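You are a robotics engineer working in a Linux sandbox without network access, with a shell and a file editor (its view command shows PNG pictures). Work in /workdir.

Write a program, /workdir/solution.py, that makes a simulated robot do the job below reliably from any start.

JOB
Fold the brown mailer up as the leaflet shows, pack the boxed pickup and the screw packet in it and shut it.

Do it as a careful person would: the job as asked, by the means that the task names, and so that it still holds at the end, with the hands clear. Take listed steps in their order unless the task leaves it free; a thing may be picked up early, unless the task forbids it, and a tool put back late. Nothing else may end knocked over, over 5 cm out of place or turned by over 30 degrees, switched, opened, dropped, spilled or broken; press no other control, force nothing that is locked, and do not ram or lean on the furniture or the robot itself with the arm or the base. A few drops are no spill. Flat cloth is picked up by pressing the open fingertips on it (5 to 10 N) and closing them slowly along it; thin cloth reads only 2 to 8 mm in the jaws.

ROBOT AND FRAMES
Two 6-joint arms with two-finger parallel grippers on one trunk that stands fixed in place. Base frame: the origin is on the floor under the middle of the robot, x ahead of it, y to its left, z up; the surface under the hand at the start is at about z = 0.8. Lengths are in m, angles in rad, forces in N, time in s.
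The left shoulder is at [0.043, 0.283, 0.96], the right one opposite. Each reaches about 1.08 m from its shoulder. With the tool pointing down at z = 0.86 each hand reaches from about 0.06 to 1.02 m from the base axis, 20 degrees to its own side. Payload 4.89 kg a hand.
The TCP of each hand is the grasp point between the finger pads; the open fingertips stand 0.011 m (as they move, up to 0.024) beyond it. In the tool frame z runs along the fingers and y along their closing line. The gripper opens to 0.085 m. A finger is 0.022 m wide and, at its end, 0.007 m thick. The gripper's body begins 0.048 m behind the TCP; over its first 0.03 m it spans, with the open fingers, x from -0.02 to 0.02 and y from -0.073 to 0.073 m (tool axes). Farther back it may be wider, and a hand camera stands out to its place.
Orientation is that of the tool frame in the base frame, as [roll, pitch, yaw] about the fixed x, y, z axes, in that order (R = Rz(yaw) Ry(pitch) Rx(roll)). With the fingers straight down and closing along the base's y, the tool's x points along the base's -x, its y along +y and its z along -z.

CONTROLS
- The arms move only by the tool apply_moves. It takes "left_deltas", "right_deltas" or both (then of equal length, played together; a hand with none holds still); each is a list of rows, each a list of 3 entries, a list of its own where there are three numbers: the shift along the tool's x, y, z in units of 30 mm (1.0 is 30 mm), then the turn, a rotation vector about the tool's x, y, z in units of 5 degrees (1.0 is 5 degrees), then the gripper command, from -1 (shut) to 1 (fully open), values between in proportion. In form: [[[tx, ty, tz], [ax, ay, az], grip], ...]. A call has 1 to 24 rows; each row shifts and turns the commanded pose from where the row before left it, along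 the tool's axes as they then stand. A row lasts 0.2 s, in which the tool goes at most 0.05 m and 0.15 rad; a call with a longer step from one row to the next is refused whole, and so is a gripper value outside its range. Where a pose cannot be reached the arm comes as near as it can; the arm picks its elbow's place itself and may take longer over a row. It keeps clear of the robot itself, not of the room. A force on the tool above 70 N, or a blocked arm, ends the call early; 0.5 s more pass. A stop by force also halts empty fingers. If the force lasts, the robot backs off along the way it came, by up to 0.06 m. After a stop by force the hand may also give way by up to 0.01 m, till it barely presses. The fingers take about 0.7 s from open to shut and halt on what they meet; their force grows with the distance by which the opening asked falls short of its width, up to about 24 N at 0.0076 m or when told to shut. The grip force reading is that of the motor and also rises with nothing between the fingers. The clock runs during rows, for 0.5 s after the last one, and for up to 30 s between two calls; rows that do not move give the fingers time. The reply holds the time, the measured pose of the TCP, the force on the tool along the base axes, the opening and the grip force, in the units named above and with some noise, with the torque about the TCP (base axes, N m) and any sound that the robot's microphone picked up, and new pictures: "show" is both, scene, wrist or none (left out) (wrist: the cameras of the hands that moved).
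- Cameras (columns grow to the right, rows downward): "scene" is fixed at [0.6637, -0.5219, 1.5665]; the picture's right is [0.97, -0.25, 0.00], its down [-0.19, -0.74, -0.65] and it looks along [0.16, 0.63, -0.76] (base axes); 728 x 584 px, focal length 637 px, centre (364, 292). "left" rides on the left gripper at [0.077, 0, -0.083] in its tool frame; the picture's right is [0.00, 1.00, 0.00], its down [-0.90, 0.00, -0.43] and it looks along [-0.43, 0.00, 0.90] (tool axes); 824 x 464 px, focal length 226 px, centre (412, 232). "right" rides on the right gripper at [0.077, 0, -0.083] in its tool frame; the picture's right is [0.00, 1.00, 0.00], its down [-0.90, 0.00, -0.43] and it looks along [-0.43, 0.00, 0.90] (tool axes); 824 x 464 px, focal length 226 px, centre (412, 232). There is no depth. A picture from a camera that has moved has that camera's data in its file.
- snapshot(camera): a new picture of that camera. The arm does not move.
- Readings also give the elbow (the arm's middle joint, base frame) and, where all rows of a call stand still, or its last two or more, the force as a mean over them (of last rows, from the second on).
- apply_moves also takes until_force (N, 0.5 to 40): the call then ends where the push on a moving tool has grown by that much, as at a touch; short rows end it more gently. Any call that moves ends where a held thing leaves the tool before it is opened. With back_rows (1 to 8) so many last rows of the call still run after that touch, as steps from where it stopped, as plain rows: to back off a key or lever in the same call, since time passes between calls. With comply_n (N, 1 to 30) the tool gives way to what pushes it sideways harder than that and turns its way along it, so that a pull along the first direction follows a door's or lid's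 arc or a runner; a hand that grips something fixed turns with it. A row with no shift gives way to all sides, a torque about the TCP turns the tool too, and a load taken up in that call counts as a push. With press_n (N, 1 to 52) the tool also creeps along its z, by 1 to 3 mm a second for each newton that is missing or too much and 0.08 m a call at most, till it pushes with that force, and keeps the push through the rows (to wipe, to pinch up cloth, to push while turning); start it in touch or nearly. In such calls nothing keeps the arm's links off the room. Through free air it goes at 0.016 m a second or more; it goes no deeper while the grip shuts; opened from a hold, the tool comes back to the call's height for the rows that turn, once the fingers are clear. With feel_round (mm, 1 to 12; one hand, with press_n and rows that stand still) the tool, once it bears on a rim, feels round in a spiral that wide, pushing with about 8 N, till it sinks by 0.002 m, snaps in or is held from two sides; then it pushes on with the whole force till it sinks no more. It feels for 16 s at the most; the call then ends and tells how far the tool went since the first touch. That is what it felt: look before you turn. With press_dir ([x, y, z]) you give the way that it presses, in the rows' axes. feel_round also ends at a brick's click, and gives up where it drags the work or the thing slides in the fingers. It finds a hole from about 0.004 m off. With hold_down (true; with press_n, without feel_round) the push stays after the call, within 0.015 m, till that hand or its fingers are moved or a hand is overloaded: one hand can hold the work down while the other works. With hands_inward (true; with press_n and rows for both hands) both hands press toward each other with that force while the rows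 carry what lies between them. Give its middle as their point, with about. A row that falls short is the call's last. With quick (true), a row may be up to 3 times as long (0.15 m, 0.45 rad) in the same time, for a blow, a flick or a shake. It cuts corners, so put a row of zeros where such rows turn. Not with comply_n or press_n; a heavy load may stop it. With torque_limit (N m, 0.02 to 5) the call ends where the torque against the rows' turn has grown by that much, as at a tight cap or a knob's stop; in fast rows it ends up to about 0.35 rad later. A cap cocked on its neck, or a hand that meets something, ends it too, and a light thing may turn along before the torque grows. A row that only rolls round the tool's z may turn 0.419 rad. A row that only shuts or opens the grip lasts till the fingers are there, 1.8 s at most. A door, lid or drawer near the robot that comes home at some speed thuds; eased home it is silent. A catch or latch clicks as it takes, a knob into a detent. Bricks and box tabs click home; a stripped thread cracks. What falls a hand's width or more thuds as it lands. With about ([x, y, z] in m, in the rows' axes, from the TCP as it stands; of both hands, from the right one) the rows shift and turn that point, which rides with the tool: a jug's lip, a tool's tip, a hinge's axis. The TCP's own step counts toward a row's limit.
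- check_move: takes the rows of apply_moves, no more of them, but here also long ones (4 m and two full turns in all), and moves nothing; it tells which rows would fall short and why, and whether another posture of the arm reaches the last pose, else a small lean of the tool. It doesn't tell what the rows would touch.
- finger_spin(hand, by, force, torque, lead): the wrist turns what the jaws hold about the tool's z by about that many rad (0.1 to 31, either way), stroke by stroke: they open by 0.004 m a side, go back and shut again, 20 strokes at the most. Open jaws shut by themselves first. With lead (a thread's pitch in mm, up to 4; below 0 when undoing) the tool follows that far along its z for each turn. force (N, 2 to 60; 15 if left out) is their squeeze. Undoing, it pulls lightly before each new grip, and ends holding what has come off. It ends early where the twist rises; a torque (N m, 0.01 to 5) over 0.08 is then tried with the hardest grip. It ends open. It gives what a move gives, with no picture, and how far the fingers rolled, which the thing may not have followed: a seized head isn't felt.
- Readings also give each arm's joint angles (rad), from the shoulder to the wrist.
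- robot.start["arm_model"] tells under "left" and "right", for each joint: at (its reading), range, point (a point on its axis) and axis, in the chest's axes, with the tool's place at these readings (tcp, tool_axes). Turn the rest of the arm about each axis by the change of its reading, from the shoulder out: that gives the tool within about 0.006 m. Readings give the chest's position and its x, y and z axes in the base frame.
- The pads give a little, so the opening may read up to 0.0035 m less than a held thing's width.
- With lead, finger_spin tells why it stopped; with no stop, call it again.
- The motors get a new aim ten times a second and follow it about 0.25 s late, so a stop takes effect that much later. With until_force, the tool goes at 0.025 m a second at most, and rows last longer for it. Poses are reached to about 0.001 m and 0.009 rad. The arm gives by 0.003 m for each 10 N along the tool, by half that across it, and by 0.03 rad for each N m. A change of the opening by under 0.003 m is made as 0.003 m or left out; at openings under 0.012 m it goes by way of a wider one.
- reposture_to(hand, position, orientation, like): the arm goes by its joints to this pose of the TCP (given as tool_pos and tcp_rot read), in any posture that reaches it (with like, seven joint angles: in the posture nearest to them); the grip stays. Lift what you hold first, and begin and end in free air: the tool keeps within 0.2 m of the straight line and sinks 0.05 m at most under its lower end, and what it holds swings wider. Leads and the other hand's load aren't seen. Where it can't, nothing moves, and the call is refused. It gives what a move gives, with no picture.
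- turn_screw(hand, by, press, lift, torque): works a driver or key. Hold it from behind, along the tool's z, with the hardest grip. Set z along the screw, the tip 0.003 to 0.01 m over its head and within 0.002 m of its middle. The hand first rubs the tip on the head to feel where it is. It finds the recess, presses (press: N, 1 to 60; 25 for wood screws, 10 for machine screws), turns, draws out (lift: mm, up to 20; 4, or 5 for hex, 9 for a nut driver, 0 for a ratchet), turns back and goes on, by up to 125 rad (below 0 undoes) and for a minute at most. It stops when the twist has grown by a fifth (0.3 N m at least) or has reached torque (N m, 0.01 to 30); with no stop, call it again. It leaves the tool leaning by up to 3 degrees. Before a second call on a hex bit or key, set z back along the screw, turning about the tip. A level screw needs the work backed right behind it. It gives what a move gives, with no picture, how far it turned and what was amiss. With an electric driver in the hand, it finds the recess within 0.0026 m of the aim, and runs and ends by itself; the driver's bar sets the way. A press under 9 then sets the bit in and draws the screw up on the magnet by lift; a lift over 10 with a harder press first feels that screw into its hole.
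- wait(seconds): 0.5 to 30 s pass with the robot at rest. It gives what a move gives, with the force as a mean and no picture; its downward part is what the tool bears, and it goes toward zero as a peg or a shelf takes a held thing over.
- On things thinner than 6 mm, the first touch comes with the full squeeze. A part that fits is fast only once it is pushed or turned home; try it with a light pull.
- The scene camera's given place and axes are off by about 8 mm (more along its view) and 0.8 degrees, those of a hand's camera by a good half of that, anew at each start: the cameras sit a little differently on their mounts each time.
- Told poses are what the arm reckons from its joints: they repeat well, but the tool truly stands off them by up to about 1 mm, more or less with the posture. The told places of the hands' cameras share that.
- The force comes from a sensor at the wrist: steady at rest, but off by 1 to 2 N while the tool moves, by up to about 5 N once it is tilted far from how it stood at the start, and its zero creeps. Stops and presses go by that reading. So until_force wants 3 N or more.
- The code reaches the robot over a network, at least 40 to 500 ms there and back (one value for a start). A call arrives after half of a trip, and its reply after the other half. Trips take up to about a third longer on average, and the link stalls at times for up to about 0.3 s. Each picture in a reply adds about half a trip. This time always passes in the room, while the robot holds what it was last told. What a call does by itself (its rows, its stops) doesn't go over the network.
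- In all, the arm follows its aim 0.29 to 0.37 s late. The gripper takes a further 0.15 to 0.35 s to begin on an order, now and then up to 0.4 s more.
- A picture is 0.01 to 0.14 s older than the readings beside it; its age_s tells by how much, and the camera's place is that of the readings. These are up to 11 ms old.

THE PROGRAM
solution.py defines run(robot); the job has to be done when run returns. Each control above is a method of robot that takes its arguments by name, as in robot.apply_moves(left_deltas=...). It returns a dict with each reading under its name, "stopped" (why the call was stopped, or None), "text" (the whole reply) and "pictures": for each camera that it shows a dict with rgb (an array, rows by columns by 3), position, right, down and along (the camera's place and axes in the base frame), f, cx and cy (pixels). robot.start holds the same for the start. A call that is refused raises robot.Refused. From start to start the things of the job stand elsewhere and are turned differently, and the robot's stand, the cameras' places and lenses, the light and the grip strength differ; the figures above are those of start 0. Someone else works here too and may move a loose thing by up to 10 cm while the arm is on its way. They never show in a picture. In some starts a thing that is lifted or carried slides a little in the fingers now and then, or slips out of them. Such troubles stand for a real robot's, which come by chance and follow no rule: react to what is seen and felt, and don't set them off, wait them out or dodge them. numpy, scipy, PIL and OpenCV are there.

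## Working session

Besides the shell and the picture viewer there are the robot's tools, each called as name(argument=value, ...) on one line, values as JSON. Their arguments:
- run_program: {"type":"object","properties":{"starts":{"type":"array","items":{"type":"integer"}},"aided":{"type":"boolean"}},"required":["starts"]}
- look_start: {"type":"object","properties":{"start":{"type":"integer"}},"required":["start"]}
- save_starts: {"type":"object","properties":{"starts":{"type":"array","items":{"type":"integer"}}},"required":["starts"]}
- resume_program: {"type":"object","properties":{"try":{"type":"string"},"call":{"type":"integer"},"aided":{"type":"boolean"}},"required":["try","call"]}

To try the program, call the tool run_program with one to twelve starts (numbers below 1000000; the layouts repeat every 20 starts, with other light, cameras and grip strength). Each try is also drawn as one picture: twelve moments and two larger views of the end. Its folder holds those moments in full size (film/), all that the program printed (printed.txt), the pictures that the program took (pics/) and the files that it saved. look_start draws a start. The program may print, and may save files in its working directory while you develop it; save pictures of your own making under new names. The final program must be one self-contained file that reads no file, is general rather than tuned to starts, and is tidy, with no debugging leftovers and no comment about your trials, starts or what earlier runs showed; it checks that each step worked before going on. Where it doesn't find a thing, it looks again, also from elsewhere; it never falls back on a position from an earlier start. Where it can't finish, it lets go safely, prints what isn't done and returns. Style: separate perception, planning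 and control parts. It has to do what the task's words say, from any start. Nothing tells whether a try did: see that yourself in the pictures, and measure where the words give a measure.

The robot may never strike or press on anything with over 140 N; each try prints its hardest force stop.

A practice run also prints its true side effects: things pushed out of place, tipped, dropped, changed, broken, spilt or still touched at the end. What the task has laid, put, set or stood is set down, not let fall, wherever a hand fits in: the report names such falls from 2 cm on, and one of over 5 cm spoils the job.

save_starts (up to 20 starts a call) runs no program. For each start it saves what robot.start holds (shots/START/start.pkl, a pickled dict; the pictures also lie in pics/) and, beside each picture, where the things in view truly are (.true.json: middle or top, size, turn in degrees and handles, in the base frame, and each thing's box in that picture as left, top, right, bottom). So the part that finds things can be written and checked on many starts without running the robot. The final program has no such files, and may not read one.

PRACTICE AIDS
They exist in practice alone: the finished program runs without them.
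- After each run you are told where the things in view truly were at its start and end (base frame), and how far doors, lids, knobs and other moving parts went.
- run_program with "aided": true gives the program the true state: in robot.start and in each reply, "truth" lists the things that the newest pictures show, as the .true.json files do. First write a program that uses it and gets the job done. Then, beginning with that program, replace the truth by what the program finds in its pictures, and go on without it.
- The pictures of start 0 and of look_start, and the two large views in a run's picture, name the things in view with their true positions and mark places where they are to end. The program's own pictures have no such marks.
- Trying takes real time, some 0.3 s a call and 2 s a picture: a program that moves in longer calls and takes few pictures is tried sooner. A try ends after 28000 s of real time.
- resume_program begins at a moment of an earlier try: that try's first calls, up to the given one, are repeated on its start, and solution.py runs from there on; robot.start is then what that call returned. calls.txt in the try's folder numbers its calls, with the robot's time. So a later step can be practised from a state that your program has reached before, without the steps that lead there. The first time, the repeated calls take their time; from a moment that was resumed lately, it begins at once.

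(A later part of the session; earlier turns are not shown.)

```bash
cd /workdir && ls && cat src/10_geometry.py && cat src/40_arms.py
```

```text
dev
geo.py
pics
runs
shots
solution.py
src
st
start0
view
import re
from collections import namedtuple

import cv2
import numpy as np
from scipy.spatial.transform import Rotation

# ---------------------------------------------------------------------------
# Geometry
# ---------------------------------------------------------------------------

RIGHT, LEFT = 1, -1
HAND = {RIGHT: "right", LEFT: "left"}
X, Y, Z = np.eye(3)

CARD = 3.0
PAD_HALF_WIDTH = 11.0
PAD_THICKNESS = 7.5
FULLY_OPEN = 85.0

Pose = namedtuple("Pose", "position axes opening")


def turn(axis, degrees):
    return Rotation.from_rotvec(np.asarray(axis, float) * np.radians(degrees)).as_matrix()


def tip_reach(opening):
    """How far the fingertips stand beyond the TCP; they swing on a link as they close."""
    return np.sqrt(57.5 ** 2 - (opening / 2 - 5.7) ** 2) - 33.0


def attitude(outward=0.0, backward=0.0, camera=-90.0):
    """Tool axes: fingers down, camera toward a heading, then leant to +x and to +y."""
    upright = turn(Z, camera) @ np.diag([1.0, -1.0, -1.0])
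    return turn(X, -backward) @ turn(Y, outward) @ upright


class Frame:
    """A level frame on the bench. Seen from the left side, its x is mirrored."""

    def __init__(self, origin, yaw, side=RIGHT):
        self.origin, self.yaw, self.side = np.array(origin, float), float(yaw), side
        self.axes = turn(Z, yaw) @ np.diag([side, 1.0, 1.0])

    def seen_from(self, side):
        return Frame(self.origin, self.yaw, side)

    def moved(self, x=0.0, y=0.0, yaw=0.0):
        return Frame(self.to_base((x, y, 0)), self.yaw + yaw, self.side)

    def to_base(self, points):
        return self.origin + np.asarray(points, float) @ self.axes.T

    def from_base(self, points):
        return (np.asarray(points, float) - self.origin) @ self.axes

    def pose(self, point, axes, opening=0.0, at=(0, 0, 0)):
        """The pose that brings `at` (tool axes, from between the fingertips) to the point."""
        tcp = np.asarray(point, float) - axes @ (np.asarray(at, float) + Z * tip_reach(opening))
        return Pose(self.to_base(tcp), self.axes @ axes @ np.diag([1.0, self.side, 1.0]), opening)


# ---------------------------------------------------------------------------
# Control
# ---------------------------------------------------------------------------

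Pace = namedtuple("Pace", "mm degrees")
FAST, STEADY, SLOW, CREEP = Pace(36, 8), Pace(14, 5), Pace(6, 4), Pace(2.5, 2)
ROWS_PER_CALL = 24


class Trouble(Exception):
    """A step did not go as planned."""


class Arms:
    """Turns lists of poses into rows and keeps track of what each hand was last told."""

    def __init__(self, robot):
        self.robot = robot
        self.reading = robot.start
        self.told = {side: self.measured(side) for side in HAND}
        self.heard = []

    def measured(self, side):
        name = HAND[side]
        return Pose(1000 * np.array(self.reading[name + "_tool_pos"], float),
                    Rotation.from_euler("xyz", self.reading[name + "_tcp_rot"]).as_matrix(),
                    float(np.clip(1000 * self.reading[name + "_width"], 0, FULLY_OPEN)))

    def fingertips(self, side):
        pose = self.measured(side)
        return pose.position + pose.axes[:, 2] * tip_reach(pose.opening)

    def force(self, side):
        return np.array(self.reading[HAND[side] + "_force"], float)

    def move(self, side, path, pace=FAST, feel=None):
        return self.move_both({side: path}, pace, feel)

    def move_both(self, paths, pace=FAST, feel=None):
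        """Follow the paths. With `feel` (N), stop at such a touch and return True."""
        steps = self._subdivide({s: p if isinstance(p, list) else [p] for s, p in paths.items()}, pace)
        count = len(next(iter(steps.values()))) - 1
        options = {"until_force": feel} if feel else {}
        for first in range(0, count, ROWS_PER_CALL):
            part = {side: poses[first:first + ROWS_PER_CALL + 1] for side, poses in steps.items()}
            rows = {HAND[side] + "_deltas": [self._row(a, b) for a, b in zip(poses, poses[1:])]
                    for side, poses in part.items()}
            self.reading = self.robot.apply_moves(**rows, **options)
            self.heard += [line for line in self.reading["text"].splitlines() if "click" in line]
            stop = self.reading["stopped"]
            if stop:
                touched = bool(feel) and "as much as was asked" in stop
                self._note_stop(part, stop, touched)
                if touched:
                    return True
                raise Trouble(stop)
            self.told.update({side: poses[-1] for side, poses in part.items()})
        return False

    def grip(self, side, opening):
        self.move(side, [self.told[side]._replace(opening=opening)] * 3)

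    def shift(self, side, by, pace=FAST, feel=None):
        pose = self.told[side]
        return self.move(side, pose._replace(position=pose.position + by), pace, feel)

    def back_out(self, side, distance, pace=STEADY):
        self.shift(side, -distance * self.told[side].axes[:, 2], pace)

    def _subdivide(self, paths, pace):
        steps = {side: [self.told[side]] for side in paths}
        for index in range(max(map(len, paths.values()))):
            legs = {}
            for side, path in paths.items():
                a, b = steps[side][-1], path[min(index, len(path) - 1)]
                legs[side] = a, b, Rotation.from_matrix(a.axes.T @ b.axes).as_rotvec(degrees=True)
            count = int(np.ceil(max(max(np.linalg.norm(b.position - a.position) / pace.mm,
                                        np.linalg.norm(spin) / pace.degrees, 1)
                                    for a, b, spin in legs.values())))
            for side, (a, b, spin) in legs.items():
                steps[side] += [Pose(a.position + (b.position - a.position) * share,
                                     a.axes @ turn(spin, share), b.opening)
                                for share in np.arange(1, count + 1) / count]
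        return steps

    @staticmethod
    def _row(a, b):
        shift = a.axes.T @ (b.position - a.position) / 30
        spin = Rotation.from_matrix(a.axes.T @ b.axes).as_rotvec(degrees=True) / 5
        return [shift.tolist(), spin.tolist(), float(np.clip(2 * b.opening / FULLY_OPEN - 1, -1, 1))]

    def _note_stop(self, part, stop, touched):
        row = re.search(r"row (\d+)", stop)
        for side, poses in part.items():
            index = min(int(row.group(1)), len(poses) - 1) if row else len(poses) - 1
            a, b, now = poses[index - 1], poses[index], self.measured(side)
            line = b.position - a.position
            if touched and line @ line > 1e-6 and np.allclose(a.axes, b.axes):
                along = (now.position - a.position) @ line / (line @ line)
                self.told[side] = b._replace(position=a.position + line * along)
            else:
                self.told[side] = now._replace(opening=b.opening)
```

```bash
cd /workdir && cat dev/ops.py && cat dev/sim.py
```

```text
class Crease:
    """A hinge line: a point on it, the way its panel lies when flat and the way it folds."""
    def __init__(self, point, flat, folded):
        self.point, self.flat, self.folded = (np.array(v, float) for v in (point, flat, folded))
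    def direction(self, angle):
        return self.flat * np.cos(np.radians(angle)) + self.folded * np.sin(np.radians(angle))
    def behind(self, angle, radius, axes):
        """Where shut fingertips stand when they touch the panel's outer face."""
        inward = self.direction(angle + 90)
        reach = PAD_HALF_WIDTH * abs(axes[:, 0] @ inward) + PAD_THICKNESS * abs(axes[:, 1] @ inward)
        return self.point + radius * self.direction(angle) - inward * (CARD / 2 + reach)

def between(keys, step=6.0):
    keys = np.array(keys, float)
    out=[keys[0]]
    for a,b in zip(keys,keys[1:]):
        n=max(1,int(np.ceil(abs(b[0]-a[0])/step))); out+=[a+(b-a)*i/n for i in range(1,n+1)]
    return out

def sweep(frame, crease, keys):
    """keys: angle, radius, outward, backward, camera"""
    return [frame.pose(crease.behind(a, r, attitude(*lean)), attitude(*lean)) for a, r, *lean in between(keys)]

def raised(pose, by): return pose._replace(position=pose.position + Z * by)
def drawn_back(pose, by): return pose._replace(position=pose.position - pose.axes[:, 2] * by)

class Job:
    def __init__(s, robot):
        s.robot=robot; s.a=Arms(robot); s.T={}; s.real=not hasattr(robot,'contacts')
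    def look(s,tag='',cams=('left','right')):
        if s.real or 1:
            new={}
            for c in cams:
                new.update({t['name']:t for t in s.robot.snapshot(camera=c)['truth']})
            s.T.update(new); m=s.T['brown mailer']
            s.box=Frame([m['centre'][0]*1000,m['centre'][1]*1000,800],m['yaw'])
            sh=lambda n:''.join(w[0] for w in n.split()[2:])
            print(tag,'t=%.0f'%s.a.reading['time_s'],(np.round(np.array(m['centre'])*1000).astype(int).tolist(),round(m['yaw']),m['tilt']) if 'brown mailer' in new else '',' '.join(f"{sh(n)}={t['now']:.0f}" for n,t in sorted(new.items()) if 'now' in t and abs(t['now'])>1.5 and n.startswith('brown')),
                  *[HAND[h][0].upper()+str(np.round(s.box.axes.T@s.a.force(h)).astype(int))+'w%.0f'%s.a.measured(h).opening for h in (LEFT,RIGHT)])
            if not s.real:
                c=s.robot.contacts()
                if c: print('      ',c)
    def say(s,tag,cams=('left','right')):
        b=s.box; s.look('  '+tag,cams); s.box=b
    def ang(s,n): return s.T['brown mailer '+n]['now']
    def park(s,*sides):
        s.a.move_both({h:[raised(s.a.told[h],max(0,1040-s.a.told[h].position[2])),s.box.seen_from(h).pose((190,-10,230),attitude(15,0,-45),s.a.told[h].opening)] for h in sides})
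    def hold(s,side,x,y,lean=28,push=11,opening=0):
        f=s.box.seen_from(side); p=f.pose((x,y,CARD),attitude(lean,0,0),opening,at=(11,0,0))
        s.a.move(side,[raised(p,130),raised(p,80)]); s.a.move(side,raised(p,5),STEADY); s.a.move(side,raised(p,-push),CREEP)
    def unhold(s,side,by=100): s.a.shift(side,Z*by,STEADY)
    def pinch_pose(s,f,x,angle,opening,lift=0,roll=0):
        c=Crease((x,-46.5,1.5),-Y,Z); R=turn(Y,roll)
        return f.pose(R@(c.point+c.direction(angle)*30)+Z*lift,R@attitude(22,angle-90,0),opening)
    def pinch_front(s,side,x=35):
        f=s.box.seen_from(side); a=s.ang('front wall'); p=s.pinch_pose(f,x,a,30)
        s.a.move(side,[drawn_back(p,120),drawn_back(p,50)]); s.a.move(side,drawn_back(p,1),STEADY); s.a.grip(side,0)
    def unpinch(s,side,by=90):
        s.a.grip(side,25); s.a.back_out(side,by)

    def front(s):
        a=s.a; f=s.box; c=Crease((40,-46.5,1.5),-Y,Z)
        s.hold(LEFT,15,-5)
        O=attitude(10,-25,-90)
        hook=[f.pose(c.point+c.direction(t)*r,O,at=(-11,0,-16)) for t,r in between([(0,72),(1,59),(50,58)])]
        a.move(RIGHT,[raised(hook[0],120),raised(hook[0],35)]); assert not a.move(RIGHT,hook[0],SLOW,feel=6)
        a.move(RIGHT,hook[1:]+sweep(f,c,[(60,45,10,-25,-90),(95,48,10,-25,-90)]),SLOW); s.say('up')
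        a.move(RIGHT,sweep(f,c,[(80,48,10,-25,-90),(30,54,10,-25,-90)]),STEADY)
        s.unhold(LEFT,25); p=f.seen_from(LEFT).pose((15,30,CARD),attitude(28,10,0),at=(11,0,0)); a.move(LEFT,raised(p,12),STEADY); a.move(LEFT,raised(p,-10),CREEP)
        path=sweep(f,c,[(30,54,10,-25,-90),(60,48,10,-25,-90),(110,46,15,-20,-90),(149,41,15,-10,-90)])
        a.move(RIGHT,path,SLOW); s.say('over')
        a.move(RIGHT,path[::-1][:-4],STEADY); s.unhold(LEFT); s.park(LEFT,RIGHT)
    def back1(s):
        a=s.a; s.pinch_front(LEFT); fw=s.ang('front wall'); s.say('pinched')
        s.box=s.box.moved(y=30); f=s.box; g=f.seen_from(LEFT)
        a.move(LEFT,s.pinch_pose(g,35,fw,0,2),SLOW)
        a.move(LEFT,s.pinch_pose(g,35,fw-24,0,8),SLOW); s.say('tilted')
        c=Crease((52,46.5,1.5),Y,Z); O=attitude(50,0,0)
        under=f.pose((52,218,12),O)
        a.move(RIGHT,[f.pose((130,230,150),O),f.pose((110,222,40),O)]); a.move(RIGHT,[f.pose((100,220,12),O),under],STEADY); s.say('under')
        path=sweep(f,c,[(14,172,50,0,0),(98,172,50,10,0)])
        a.move_both({LEFT:s.pinch_pose(g,35,fw-10,0,-2),RIGHT:path[0]},SLOW); s.say('down')
        a.move(RIGHT,path,Pace(10,5)); s.say('up')
        a.move(RIGHT,path[::-1][:-4],STEADY); s.say('rest')
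        a.move(LEFT,s.pinch_pose(g,35,fw,0,0),SLOW); s.unpinch(LEFT); a.shift(RIGHT,f.axes@[70,0,0]); s.park(LEFT,RIGHT)
    def back2(s):
        a=s.a; f=s.box; g=f.seen_from(LEFT); a0=s.ang('back wall')
        s.hold(LEFT,165,0,25,11,60)
        c=Crease((20,46.5,1.5),Y,Z)
        path=sweep(f,c,[(a0-10,215,10,40,0),(a0-8,182,10,40,0),(75,180,10,40,0),(100,110,10,35,0),(122,48,10,35,0),(149,44,10,40,0)])
        a.move(RIGHT,[raised(path[0],130),path[0]]); a.move(RIGHT,path,Pace(10,5)); s.say('over')
        top=c.point+c.direction(146)*59; top[0]=50; lid=Crease(top,-Y,Z)
        s.unhold(LEFT,60)
        p2=sweep(g,lid,[(18,115,55,0,0),(84,115,55,-10,0)])
        a.move(LEFT,[p2[0]._replace(position=p2[0].position+g.axes@[110,0,0])]); a.move(LEFT,p2[0],STEADY); s.say('under')
        a.move(LEFT,p2,Pace(10,5)); s.say('bent'); a.move(LEFT,p2[::-1][:-3],STEADY); a.shift(LEFT,g.axes@[130,0,0])
        a.move(RIGHT,sweep(f,c,[(149,44,10,40,0),(120,48,10,50,0),(100,80,10,60,0),(80,140,10,60,0),(50,190,10,50,0),(45,220,10,40,0)]),STEADY); s.say('rest'); s.park(LEFT,RIGHT)
    def ears(s,side):
        a=s.a; f=s.box.seen_from(side); s.hold(-side,20,-4)
        for end,name in((-1,'front wall'),(1,'back wall')):
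            wall=Crease((85,end*46.5,1.5),end*Y,Z); w=s.ang(name)
            c=Crease(wall.point+wall.direction(w)*17,X,-end*Y)
            path=sweep(f,c,[(-18,36,45,0,-90),(45,30,40,0,-90),(90,27,30,0,-90),(130,29,18,0,-90),(165,31,15,0,-90)])
            a.move(side,[raised(drawn_back(path[0],70),60),drawn_back(path[0],70)]); a.move(side,path[0],STEADY); a.move(side,path,SLOW); s.say('ear')
            a.move(side,path[::-1][:-12],STEADY); a.back_out(side,80); s.say('free')
        s.unhold(-side); s.park(LEFT,RIGHT)
    def earsR(s): s.ears(RIGHT)
    def earsL(s): s.ears(LEFT)
import sys,time,os; sys.path.insert(0,'dev')
from replica import Robot
for f in ('src/10_geometry.py','src/40_arms.py','dev/ops.py'): exec(open(f).read())
os.makedirs('st',exist_ok=True)
r=Robot(stiff=float(os.environ.get('STIFF',1))); prev=sys.argv[1]
told=r.load(f'st/{prev}.pkl') if prev!='-' else None
j=Job(r)
if told: j.a.told={h:Pose(*p) for h,p in told.items()}
else: j.a.told={h:Pose(r.S['cmd'][HAND[h]][0]*1000,r.S['cmd'][HAND[h]][1],85) for h in HAND}
j.look('start')
for op in sys.argv[2:]:
    try: getattr(j,op)()
    except Exception as e:
        import traceback; print(traceback.format_exc()[-500:]); j.look('failed'); break
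    j.look(op.upper()); r.save(f'st/{op}.pkl',{h:tuple(p) for h,p in j.a.told.items()})
if 'FILM' in os.environ: r.film('view/s.jpg',**eval('dict(%s)'%os.environ['FILM']))
```

```bash
cd /workdir && cat dev/replica.py
```

```text
"""A rough stand-in of the job, built from measurements, for designing motions offline."""
import mujoco, numpy as np, cv2, pickle
from scipy.spatial.transform import Rotation as Rot
from scipy.spatial import ConvexHull
def rect(x0,x1,y0,y1): return [(x0,y0),(x1,y0),(x1,y1),(x0,y1)]
P={'base':(None,(0,0),None,rect(-88,88,-46.5,46.5),0),
 'front wall':('base',(0,-46.5),(-1,0),rect(-85,85,-105.5,-46.5),170),
 'back wall':('base',(0,46.5),(1,0),rect(-85,85,46.5,105.5),170),
 'lid':('back wall',(0,105.5),(1,0),rect(-77,77,105.5,195),154),
 'tuck flap':('lid',(0,195),(1,0),[(-72.5,195),(72.5,195),(72,228),(67,241),(55,247),(-55,247),(-67,241),(-72,228)],145)}
for s,n in((-1,'left'),(1,'right')):
    m=lambda L,t=1:[(s*x,t*y) for x,y in L]; ax=(0,-s)
    ear=[(85,49.5),(123,49.5),(127,54),(127,87),(103,102),(85,103.5)]
    P[n+' front ear']=('front wall',(s*85,0),ax,m(ear,-1),54); P[n+' back ear']=('back wall',(s*85,0),ax,m(ear),54)
    P[n+' outer wall']=('base',(s*88,0),ax,m(rect(88,147.2,-47.5,47.5)),93)
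    P[n+' wall top']=(n+' outer wall',(s*147.2,0),ax,m(rect(147.2,154,-44,44)),88)
    P[n+' inner wall']=(n+' wall top',(s*154,0),ax,m([(154,-44),(211.5,-41),(211.5,41),(154,44)]),88)
    P[n+' lid wing']=('lid',(s*77,0),ax,m([(77,107.5),(89,110),(102,118),(115,130),(127,146),(127,171),(77,189.5)]),82)
MX=[0,8,18,27,41,56,69,83,99,113,128,140,146,180]; RS=[0,1,5,11,18,26,33,40,49,58,67,76,80,103]
def prism(poly,h,axis='z'):
    h=np.broadcast_to(h,len(poly))
    return [((a,b,s*k) if axis=='z' else (s*k,a,b)) for (a,b),k in zip(poly,h) for s in(-1,1)]
def disc(c,r,hx): return [(s*hx,c[0]+r*np.cos(t),c[1]+r*np.sin(t)) for t in np.arange(8)*np.pi/4 for s in(-1,1)]
def cyl(r,z0,z1): return [(r*np.cos(t),r*np.sin(t),z) for t in np.arange(12)*np.pi/6 for z in(z0,z1)]
def box(c,h,R=np.eye(3)): return [tuple(np.array(c)+R@(np.array(h)*[a,b,d])) for a in(-1,1) for b in(-1,1) for d in(-1,1)]
def build(mu=0.4,mup=0.6):
    meshes={}
    def G(name,v,extra=''):
        meshes[name]=np.array(v,float)/1000; return f'<geom name="{name}" type="mesh" mesh="{name}" {extra}/>'
    def panel(n):
        par,pv,ax,poly,w=P[n]
        j='<freejoint/>' if par is None else f'<joint name="{n}" pos="{pv[0]/1e3} {pv[1]/1e3} 0" axis="{ax[0]} {ax[1]} 0" stiffness="1" damping="{w*2e-5}" armature="2e-5" frictionloss="{w*6e-5}"/>'
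        return f'<body name="{n}">{j}'+G(n,prism(poly,1.5),'density="175" contype="1" conaffinity="7"')+''.join(panel(c) for c in P if P[c][0]==n)+'</body>'
    eq=act=ten=hands=''
    for h,ct in(('L',2),('R',4)):
        e=f'contype="{ct}" conaffinity="{7-ct}" density="900"'; fs=''; lim='solimplimit="0.95 0.99 0.001" solreflimit="0.005 1" axis="1 0 0"'
        for k,q in(('+','1 0 0 0'),('-','0 0 0 1')):
            n=h+k
            fs+=f'''<body quat="{q}" gravcomp="1"><body pos="0 .0306 .0549" gravcomp="1"><joint name="{n}d" range="0 .82" armature=".005" damping=".1" {lim}/>{G(n+'driver',disc((0,0),8,6)+disc((31.5,-4.1),6,6)+disc((25,12),4,6),e)}
            <body name="{n}c" pos="0 .0315 -.0041" gravcomp="1"><joint range="-1.57 0" armature=".001" {lim}/>{G(n+'coupler',disc((0,0),5.5,13.5)+disc((6.1,47.6),5.5,13.5),e)}</body></body>
            <body pos="0 .0132 .0609" gravcomp="1"><joint range="-.297 .85" armature=".001" stiffness=".05" springref="2.62" damping=".00125" axis="1 0 0"/>{G(n+'link',disc((0,0),6,19.5)+disc((37,44),6,15),e)}
            <body name="{n}f" pos="0 .055 .0375" gravcomp="1"><joint range="-.87 .87" armature=".001" pos="0 -.018 .0065" {lim}/>{G(n+'follower',disc((0,0),5.5,7)+disc((-18,6.5),5.5,7)+box((-15.5,0,0)[1:2]+(-15.5,28),(7,3,16)),e)}
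            {G(n+'pad',box((0,-21.7,32.27),(11,3.8,18.75)),e+f' friction="{mup}" priority="1"')}<site name="{n}" pos="0 -.0255 .04"/></body></body></body>'''
            eq+=f'<connect anchor="0 0 0" body1="{n}f" body2="{n}c" solimp=".95 .99 .001" solref=".005 1"/>'
        eq+=f'<joint joint1="{h}+d" joint2="{h}-d" solimp=".95 .99 .001" solref=".005 1"/>'
        ten+=f'<fixed name="{h}"><joint joint="{h}+d" coef=".5"/><joint joint="{h}-d" coef=".5"/></fixed>'
        act+=f'<position tendon="{h}" kp="100" kv="6" forcerange="-2.8 2.8"/>'
        Rc=Rot.from_rotvec([0,-.445,0]).as_matrix()
        body=G(h+'palm',cyl(37.5,-8,48)+box((0,0,60),(22,40,8))+box((0,0,85),(14,22,5.5)),e)+G(h+'block',box((-50,0,28),(14,18,22)),e)+G(h+'cam',box((83,0,42),(14,14,15),Rc),e)+G(h+'stalk',box((55,0,30),(20,5,5),Rc),e)+G(h+'wrist',cyl(42,-160,-8),e)
        hands+=f'''<body name="{h}" gravcomp="1"><joint type="slide" axis="1 0 0" damping="250"/><joint type="slide" axis="0 1 0" damping="250"/><joint type="slide" axis="0 0 1" damping="250"/><joint type="ball" damping="2"/>
        <inertial pos="0 0 0" mass="3" diaginertia=".02 .02 .02"/><body name="{h}b" pos="0 0 -.1384" gravcomp="1"><inertial pos="0 0 0" mass=".01" diaginertia="1e-5 1e-5 1e-5"/>{body}{fs}</body></body>'''
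    things=''.join(f'<body name="{n}"><freejoint/>'+G(n,box((0,0,0),s),'density="900" contype="1" conaffinity="7"')+'</body>' for n,s in(('boxed pickup',(46,18,9)),('screw packet',(30,20,8))))
    world='<body name="bench" mocap="true">'+G('bench',box((0,390,-20),(600,390,20)),'contype="1" conaffinity="7"')+'</body>'+panel('base')+hands+things
    asset=''.join(f'<mesh name="{n}" vertex="{" ".join("%.5f"%x for x in v.ravel())}"/>' for n,v in meshes.items())
    return mujoco.MjModel.from_xml_string(f'''<mujoco><compiler angle="radian"/><option timestep=".001" integrator="implicitfast" cone="elliptic" impratio="10"><flag multiccd="enable"/></option>
    <default><geom friction="{mu}" solref=".003 1" solimp=".97 .995 .001"/></default><asset>{asset}</asset><worldbody>{world}</worldbody><contact><pair geom1="L+pad" geom2="L-pad" solref=".003 1"/><pair geom1="R+pad" geom2="R-pad" solref=".003 1"/></contact><equality>{eq}</equality><tendon>{ten}</tendon><actuator>{act}</actuator></mujoco>''')
HS={'left':'L','right':'R'}
class Robot:
    class Refused(Exception): pass
    def __init__(s,mailer=(.4,0,-90),edge=(.33,0,-90),items=((.8,.2,10),(.8,-.25,-80)),stiff=1.,**k):
        s.m=m=build(**k); s.d=d=mujoco.MjData(m); s.stiff=stiff
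        q=lambda a:[np.cos(np.radians(a)/2),0,0,np.sin(np.radians(a)/2)]
        d.mocap_pos[0]=[edge[0],edge[1],.8]; d.mocap_quat[0]=q(edge[2])
        for n,p,z in(('base',mailer,.8015),('boxed pickup',items[0],.809),('screw packet',items[1],.808)):
            a=m.jnt_qposadr[m.body(n).jntadr[0]]; d.qpos[a:a+7]=[p[0],p[1],z]+q(p[2])
        s.hn=[n for n in P if n!='base']; s.j=np.array([m.joint(n).id for n in s.hn]); s.qa=m.jnt_qposadr[s.j]; s.wd=np.array([P[n][4] for n in s.hn])/1e3
        s.S=dict(mx=np.zeros(len(s.j))+8,rest=np.zeros(len(s.j)),cmd={},w={},lock={}); s.log=[]; s.seen={}; s.frames=[]
        for h,y in(('left',.3),('right',-.3)):
            a=m.jnt_qposadr[m.body(HS[h]).jntadr[0]]; d.qpos[a:a+7]=[.5,y,1.07,0,0,1,0]; s.S['cmd'][h]=(np.array([.5,y,1.07]),np.diag([-1.,1,-1])); s.S['w'][h]=.085
        mujoco.mj_forward(m,d); s.run(s.S['cmd'],s.S['cmd'],.1); s.start=s.reply()
    def save(s,f,extra=None): pickle.dump((s.d.qpos.copy(),s.d.qvel.copy(),s.d.ctrl.copy(),s.d.time,s.S,extra),open(f,'wb'))
    def load(s,f):
        s.d.qpos[:],s.d.qvel[:],s.d.ctrl[:],s.d.time,s.S,extra=pickle.load(open(f,'rb')); s.crease(); mujoco.mj_forward(s.m,s.d); s.start=s.reply(); return extra
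    def crease(s):
        S=s.S; q=np.degrees(s.d.qpos[s.qa]); S['mx']=mx=np.maximum(S['mx'],abs(q)); e=mx-np.interp(mx,MX,RS)
        S['rest']=np.clip(S['rest'],q-e,q+e); k=s.stiff*s.wd*np.interp(mx,[8,18,50,100,180],[1.1,1.7,1.6,1.3,1.2])/np.radians(e); r=S['rest'].copy()
        for sg,n in((-1,'left'),(1,'right')):
            i=s.hn.index(n+' outer wall')
            if n not in S['lock'] and q[i+1]+q[i+2]>160:
                b=s.d.body(n+' inner wall'); B=s.d.body('base'); t=B.xmat.reshape(3,3).T@(b.xpos+b.xmat.reshape(3,3)@[sg*.2125,0,0]-B.xpos)
                if sg*t[0]>.0795 and t[2]<.003: S['lock'][n]=1; print('   *click*',n,q[i:i+3].round())
            if n in S['lock']: k[i:i+3]=4; r[i:i+3]=90
        s.m.jnt_stiffness[s.j]=k; s.m.qpos_spring[s.qa]=np.radians(r)
    def force(s,h):
        mujoco.mj_rnePostConstraint(s.m,s.d); return s.d.cfrc_ext[s.m.body_rootid==s.m.body(HS[h]).id][:,3:].sum(0)
    def run(s,A,B,T,until=None):
        m,d=s.m,s.d; n=max(1,int(round(T/.005))); H=[]
        for k,h in enumerate(HS):
            b=m.body(HS[h]); qa=np.zeros(4); qb=np.zeros(4); mujoco.mju_mat2Quat(qa,A[h][1].ravel()); mujoco.mju_mat2Quat(qb,B[h][1].ravel()); v=np.zeros(3); mujoco.mju_subQuat(v,qb,qa)
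            w=s.S['w'][h]; tg=np.arcsin(.037/.0575)-np.arcsin((w/2-.0057)/.0575)+(0.03 if w<1e-4 else 0)
            H.append((k,h,m.jnt_qposadr[b.jntadr[0]],b.dofadr[0],qa,v,tg,6700*np.eye(3)-3400*np.outer(B[h][1][:,2],B[h][1][:,2])))
        e=np.zeros(3); f6=np.zeros(6)
        for i in range(1,n+1):
            for k,h,a,da,qa,v,tg,K in H:
                q=qa.copy(); mujoco.mju_quatIntegrate(q,v,i/n); mujoco.mju_subQuat(e,q,d.qpos[a+3:a+7])
                d.qfrc_applied[da:da+3]=K@(A[h][0]+(B[h][0]-A[h][0])*(i/n)-d.qpos[a:a+3]); d.qfrc_applied[da+3:da+6]=33*e
                d.ctrl[k]+=min(.006,max(-.006,tg-d.ctrl[k]))
            if i%4==1: s.crease()
            mujoco.mj_step(m,d,5)
            if i%10==0:
                acc={}
                for c in range(d.ncon):
                    g=d.contact.geom[c]
                    if m.geom_contype[g[0]]>1 or m.geom_contype[g[1]]>1:
                        mujoco.mj_contactForce(m,d,c,f6); key=tuple(sorted(m.geom(x).name for x in g)); acc[key]=acc.get(key,0)+f6[0]
                for key,v in acc.items(): s.seen[key]=max(s.seen.get(key,0),v)
                if until and until(): return i/n
        return None
    def contacts(s):
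        t='; '.join(f"{a}~{b} {v:.0f}" for (a,b),v in sorted(s.seen.items()) if v>.3); s.seen={}; return t
    def reply(s,stopped=None):
        d=s.d; r={'stopped':stopped,'text':'','time_s':d.time,'pictures':{}}
        for h,H in HS.items():
            r[h+'_tool_pos']=d.body(H).xpos.copy(); r[h+'_tcp_rot']=Rot.from_matrix(d.body(H).xmat.reshape(3,3)).as_euler('xyz'); r[h+'_force']=s.force(h)
            r[h+'_width']=float((d.site(H+'+').xpos-d.site(H+'-').xpos)@d.body(H).xmat.reshape(3,3)[:,1])
        T=[]
        for n in('base','boxed pickup','screw packet'):
            R=d.body(n).xmat.reshape(3,3); T.append(dict(name='brown mailer' if n=='base' else n,centre=list(map(float,d.body(n).xpos.round(4))),yaw=float(np.degrees(np.arctan2(R[1,0],R[0,0])).round(1)),tilt=int(np.degrees(np.arccos(min(1,R[2,2]))))))
        r['truth']=T+[dict(name='brown mailer '+n,now=np.degrees(d.qpos[a])) for n,a in zip(s.hn,s.qa)]
        return r
    def snapshot(s,camera): return s.reply()
    def wait(s,seconds): s.run(s.S['cmd'],s.S['cmd'],min(seconds,1)); return s.reply()
    def apply_moves(s,left_deltas=None,right_deltas=None,until_force=None,show=None):
        D={h:r for h,r in(('left',left_deltas),('right',right_deltas)) if r}; F0={h:s.force(h) for h in D}; stopped=None
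        for i in range(len(next(iter(D.values())))):
            A=dict(s.S['cmd']); B=dict(A); T=.2
            for h,rows in D.items():
                t,a,g=rows[i]; t=np.array(t)*.03; a=np.radians(np.array(a)*5); assert np.linalg.norm(t)<=.05 and np.linalg.norm(a)<=.15
                B[h]=(A[h][0]+A[h][1]@t,A[h][1]@Rot.from_rotvec(a).as_matrix()); s.S['w'][h]=(g+1)*.0425
                if until_force: T=max(T,np.linalg.norm(t)/.025)
            u=s.run(A,B,T,lambda:any(np.linalg.norm(s.force(h)-(F0[h] if until_force else 0))>(until_force or 70) for h in D))
            if u: B={h:(A[h][0]+(B[h][0]-A[h][0])*u,B[h][1]) for h in B}; stopped=f"stopped in row {i+1}: "+("the force on the tool changed by as much as was asked; the commanded pose now lies on the row's line" if until_force else 'the force on the tool passed its limit')
            if u: B.update({h:(s.d.body(HS[h]).xpos.copy(),B[h][1]) for h in D})
            s.S['cmd']=B; s.log.append((B,dict(s.S['w']))); s.frames.append((s.d.time,s.d.qpos.copy()))
            if u: break
        s.run(B,B,.3); return s.reply(stopped)
    def draw(s,qpos=None,az=0,el=25,size=(480,400),scale=1150,label=''):
        m=s.m; d=mujoco.MjData(m); d.qpos[:]=s.d.qpos if qpos is None else qpos; d.mocap_pos[:]=s.d.mocap_pos; d.mocap_quat[:]=s.d.mocap_quat; mujoco.mj_kinematics(m,d)
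        a,e=np.radians([az,el]); fw=np.array([np.cos(a)*np.cos(e),np.sin(a)*np.cos(e),-np.sin(e)]); rt=np.array([np.sin(a),-np.cos(a),0]); V=np.array([rt,np.cross(fw,rt),fw])
        c=d.body('base').xpos+[.03,0,.07]; W,Hh=size; im=np.full((Hh,W,3),255,'u1'); zb=np.full((Hh,W),9e9); X,Y=np.meshgrid(np.arange(W),np.arange(Hh))
            k=m.geom_dataid[g]; v=m.mesh_vert[m.mesh_vertadr[k]:][:m.mesh_vertnum[k]]@d.geom_xmat[g].reshape(3,3).T+d.geom_xpos[g]; v=(v-c)@V.T*scale+[W/2,Hh/2,0]; n=m.geom(g).name
            col=(215,225,230) if n=='bench' else (200,200,200) if 'pad' in n else (200,110,90) if n[0]=='L' else (90,170,90) if n[0]=='R' else (60,90,230) if 'ear' in n else (60,210,240) if 'wing' in n or 'tuck' in n or 'inner' in n else (200,90,200) if n[0] in 'bs' and 'pa' in n or 'pick' in n else (100,160,215)
            hull=ConvexHull(v)
            for f,q in zip(hull.simplices,hull.equations):
                if q[2]>-1e-3: continue
                x0,y0=np.maximum(v[f,:2].min(0).astype(int),0); x1,y1=np.minimum(v[f,:2].max(0).astype(int)+2,size)
                if x1<=x0 or y1<=y0: continue
                mk=np.zeros((y1-y0,x1-x0),'u1'); cv2.fillConvexPoly(mk,((v[f,:2]-[x0,y0])*16).astype('i4'),1,8,4); sl=np.s_[y0:y1,x0:x1]
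                z=np.clip(-(q[0]*X[sl]+q[1]*Y[sl]+q[3])/q[2],v[f,2].min(),v[f,2].max()); ok=(mk>0)&(z<zb[sl]); zb[sl][ok]=z[ok]; im[sl][ok]=np.array(col)*(.62+.38*(q[:3]@[-.45,-.7,-.55]))
        cv2.putText(im,label,(4,14),0,.5,(0,0,0),1); return im
    def film(s,f,n=12,cols=4,t0=0,t1=1e9,**k):
        F=[x for x in s.frames if t0<=x[0]<=t1]; I=[s.draw(F[int(i)][1],label='%.1f'%F[int(i)][0],**k) for i in np.linspace(0,len(F)-1,n)]
        cv2.imwrite(f,np.vstack([np.hstack(I[i:i+cols]) for i in range(0,n,cols)]))
```

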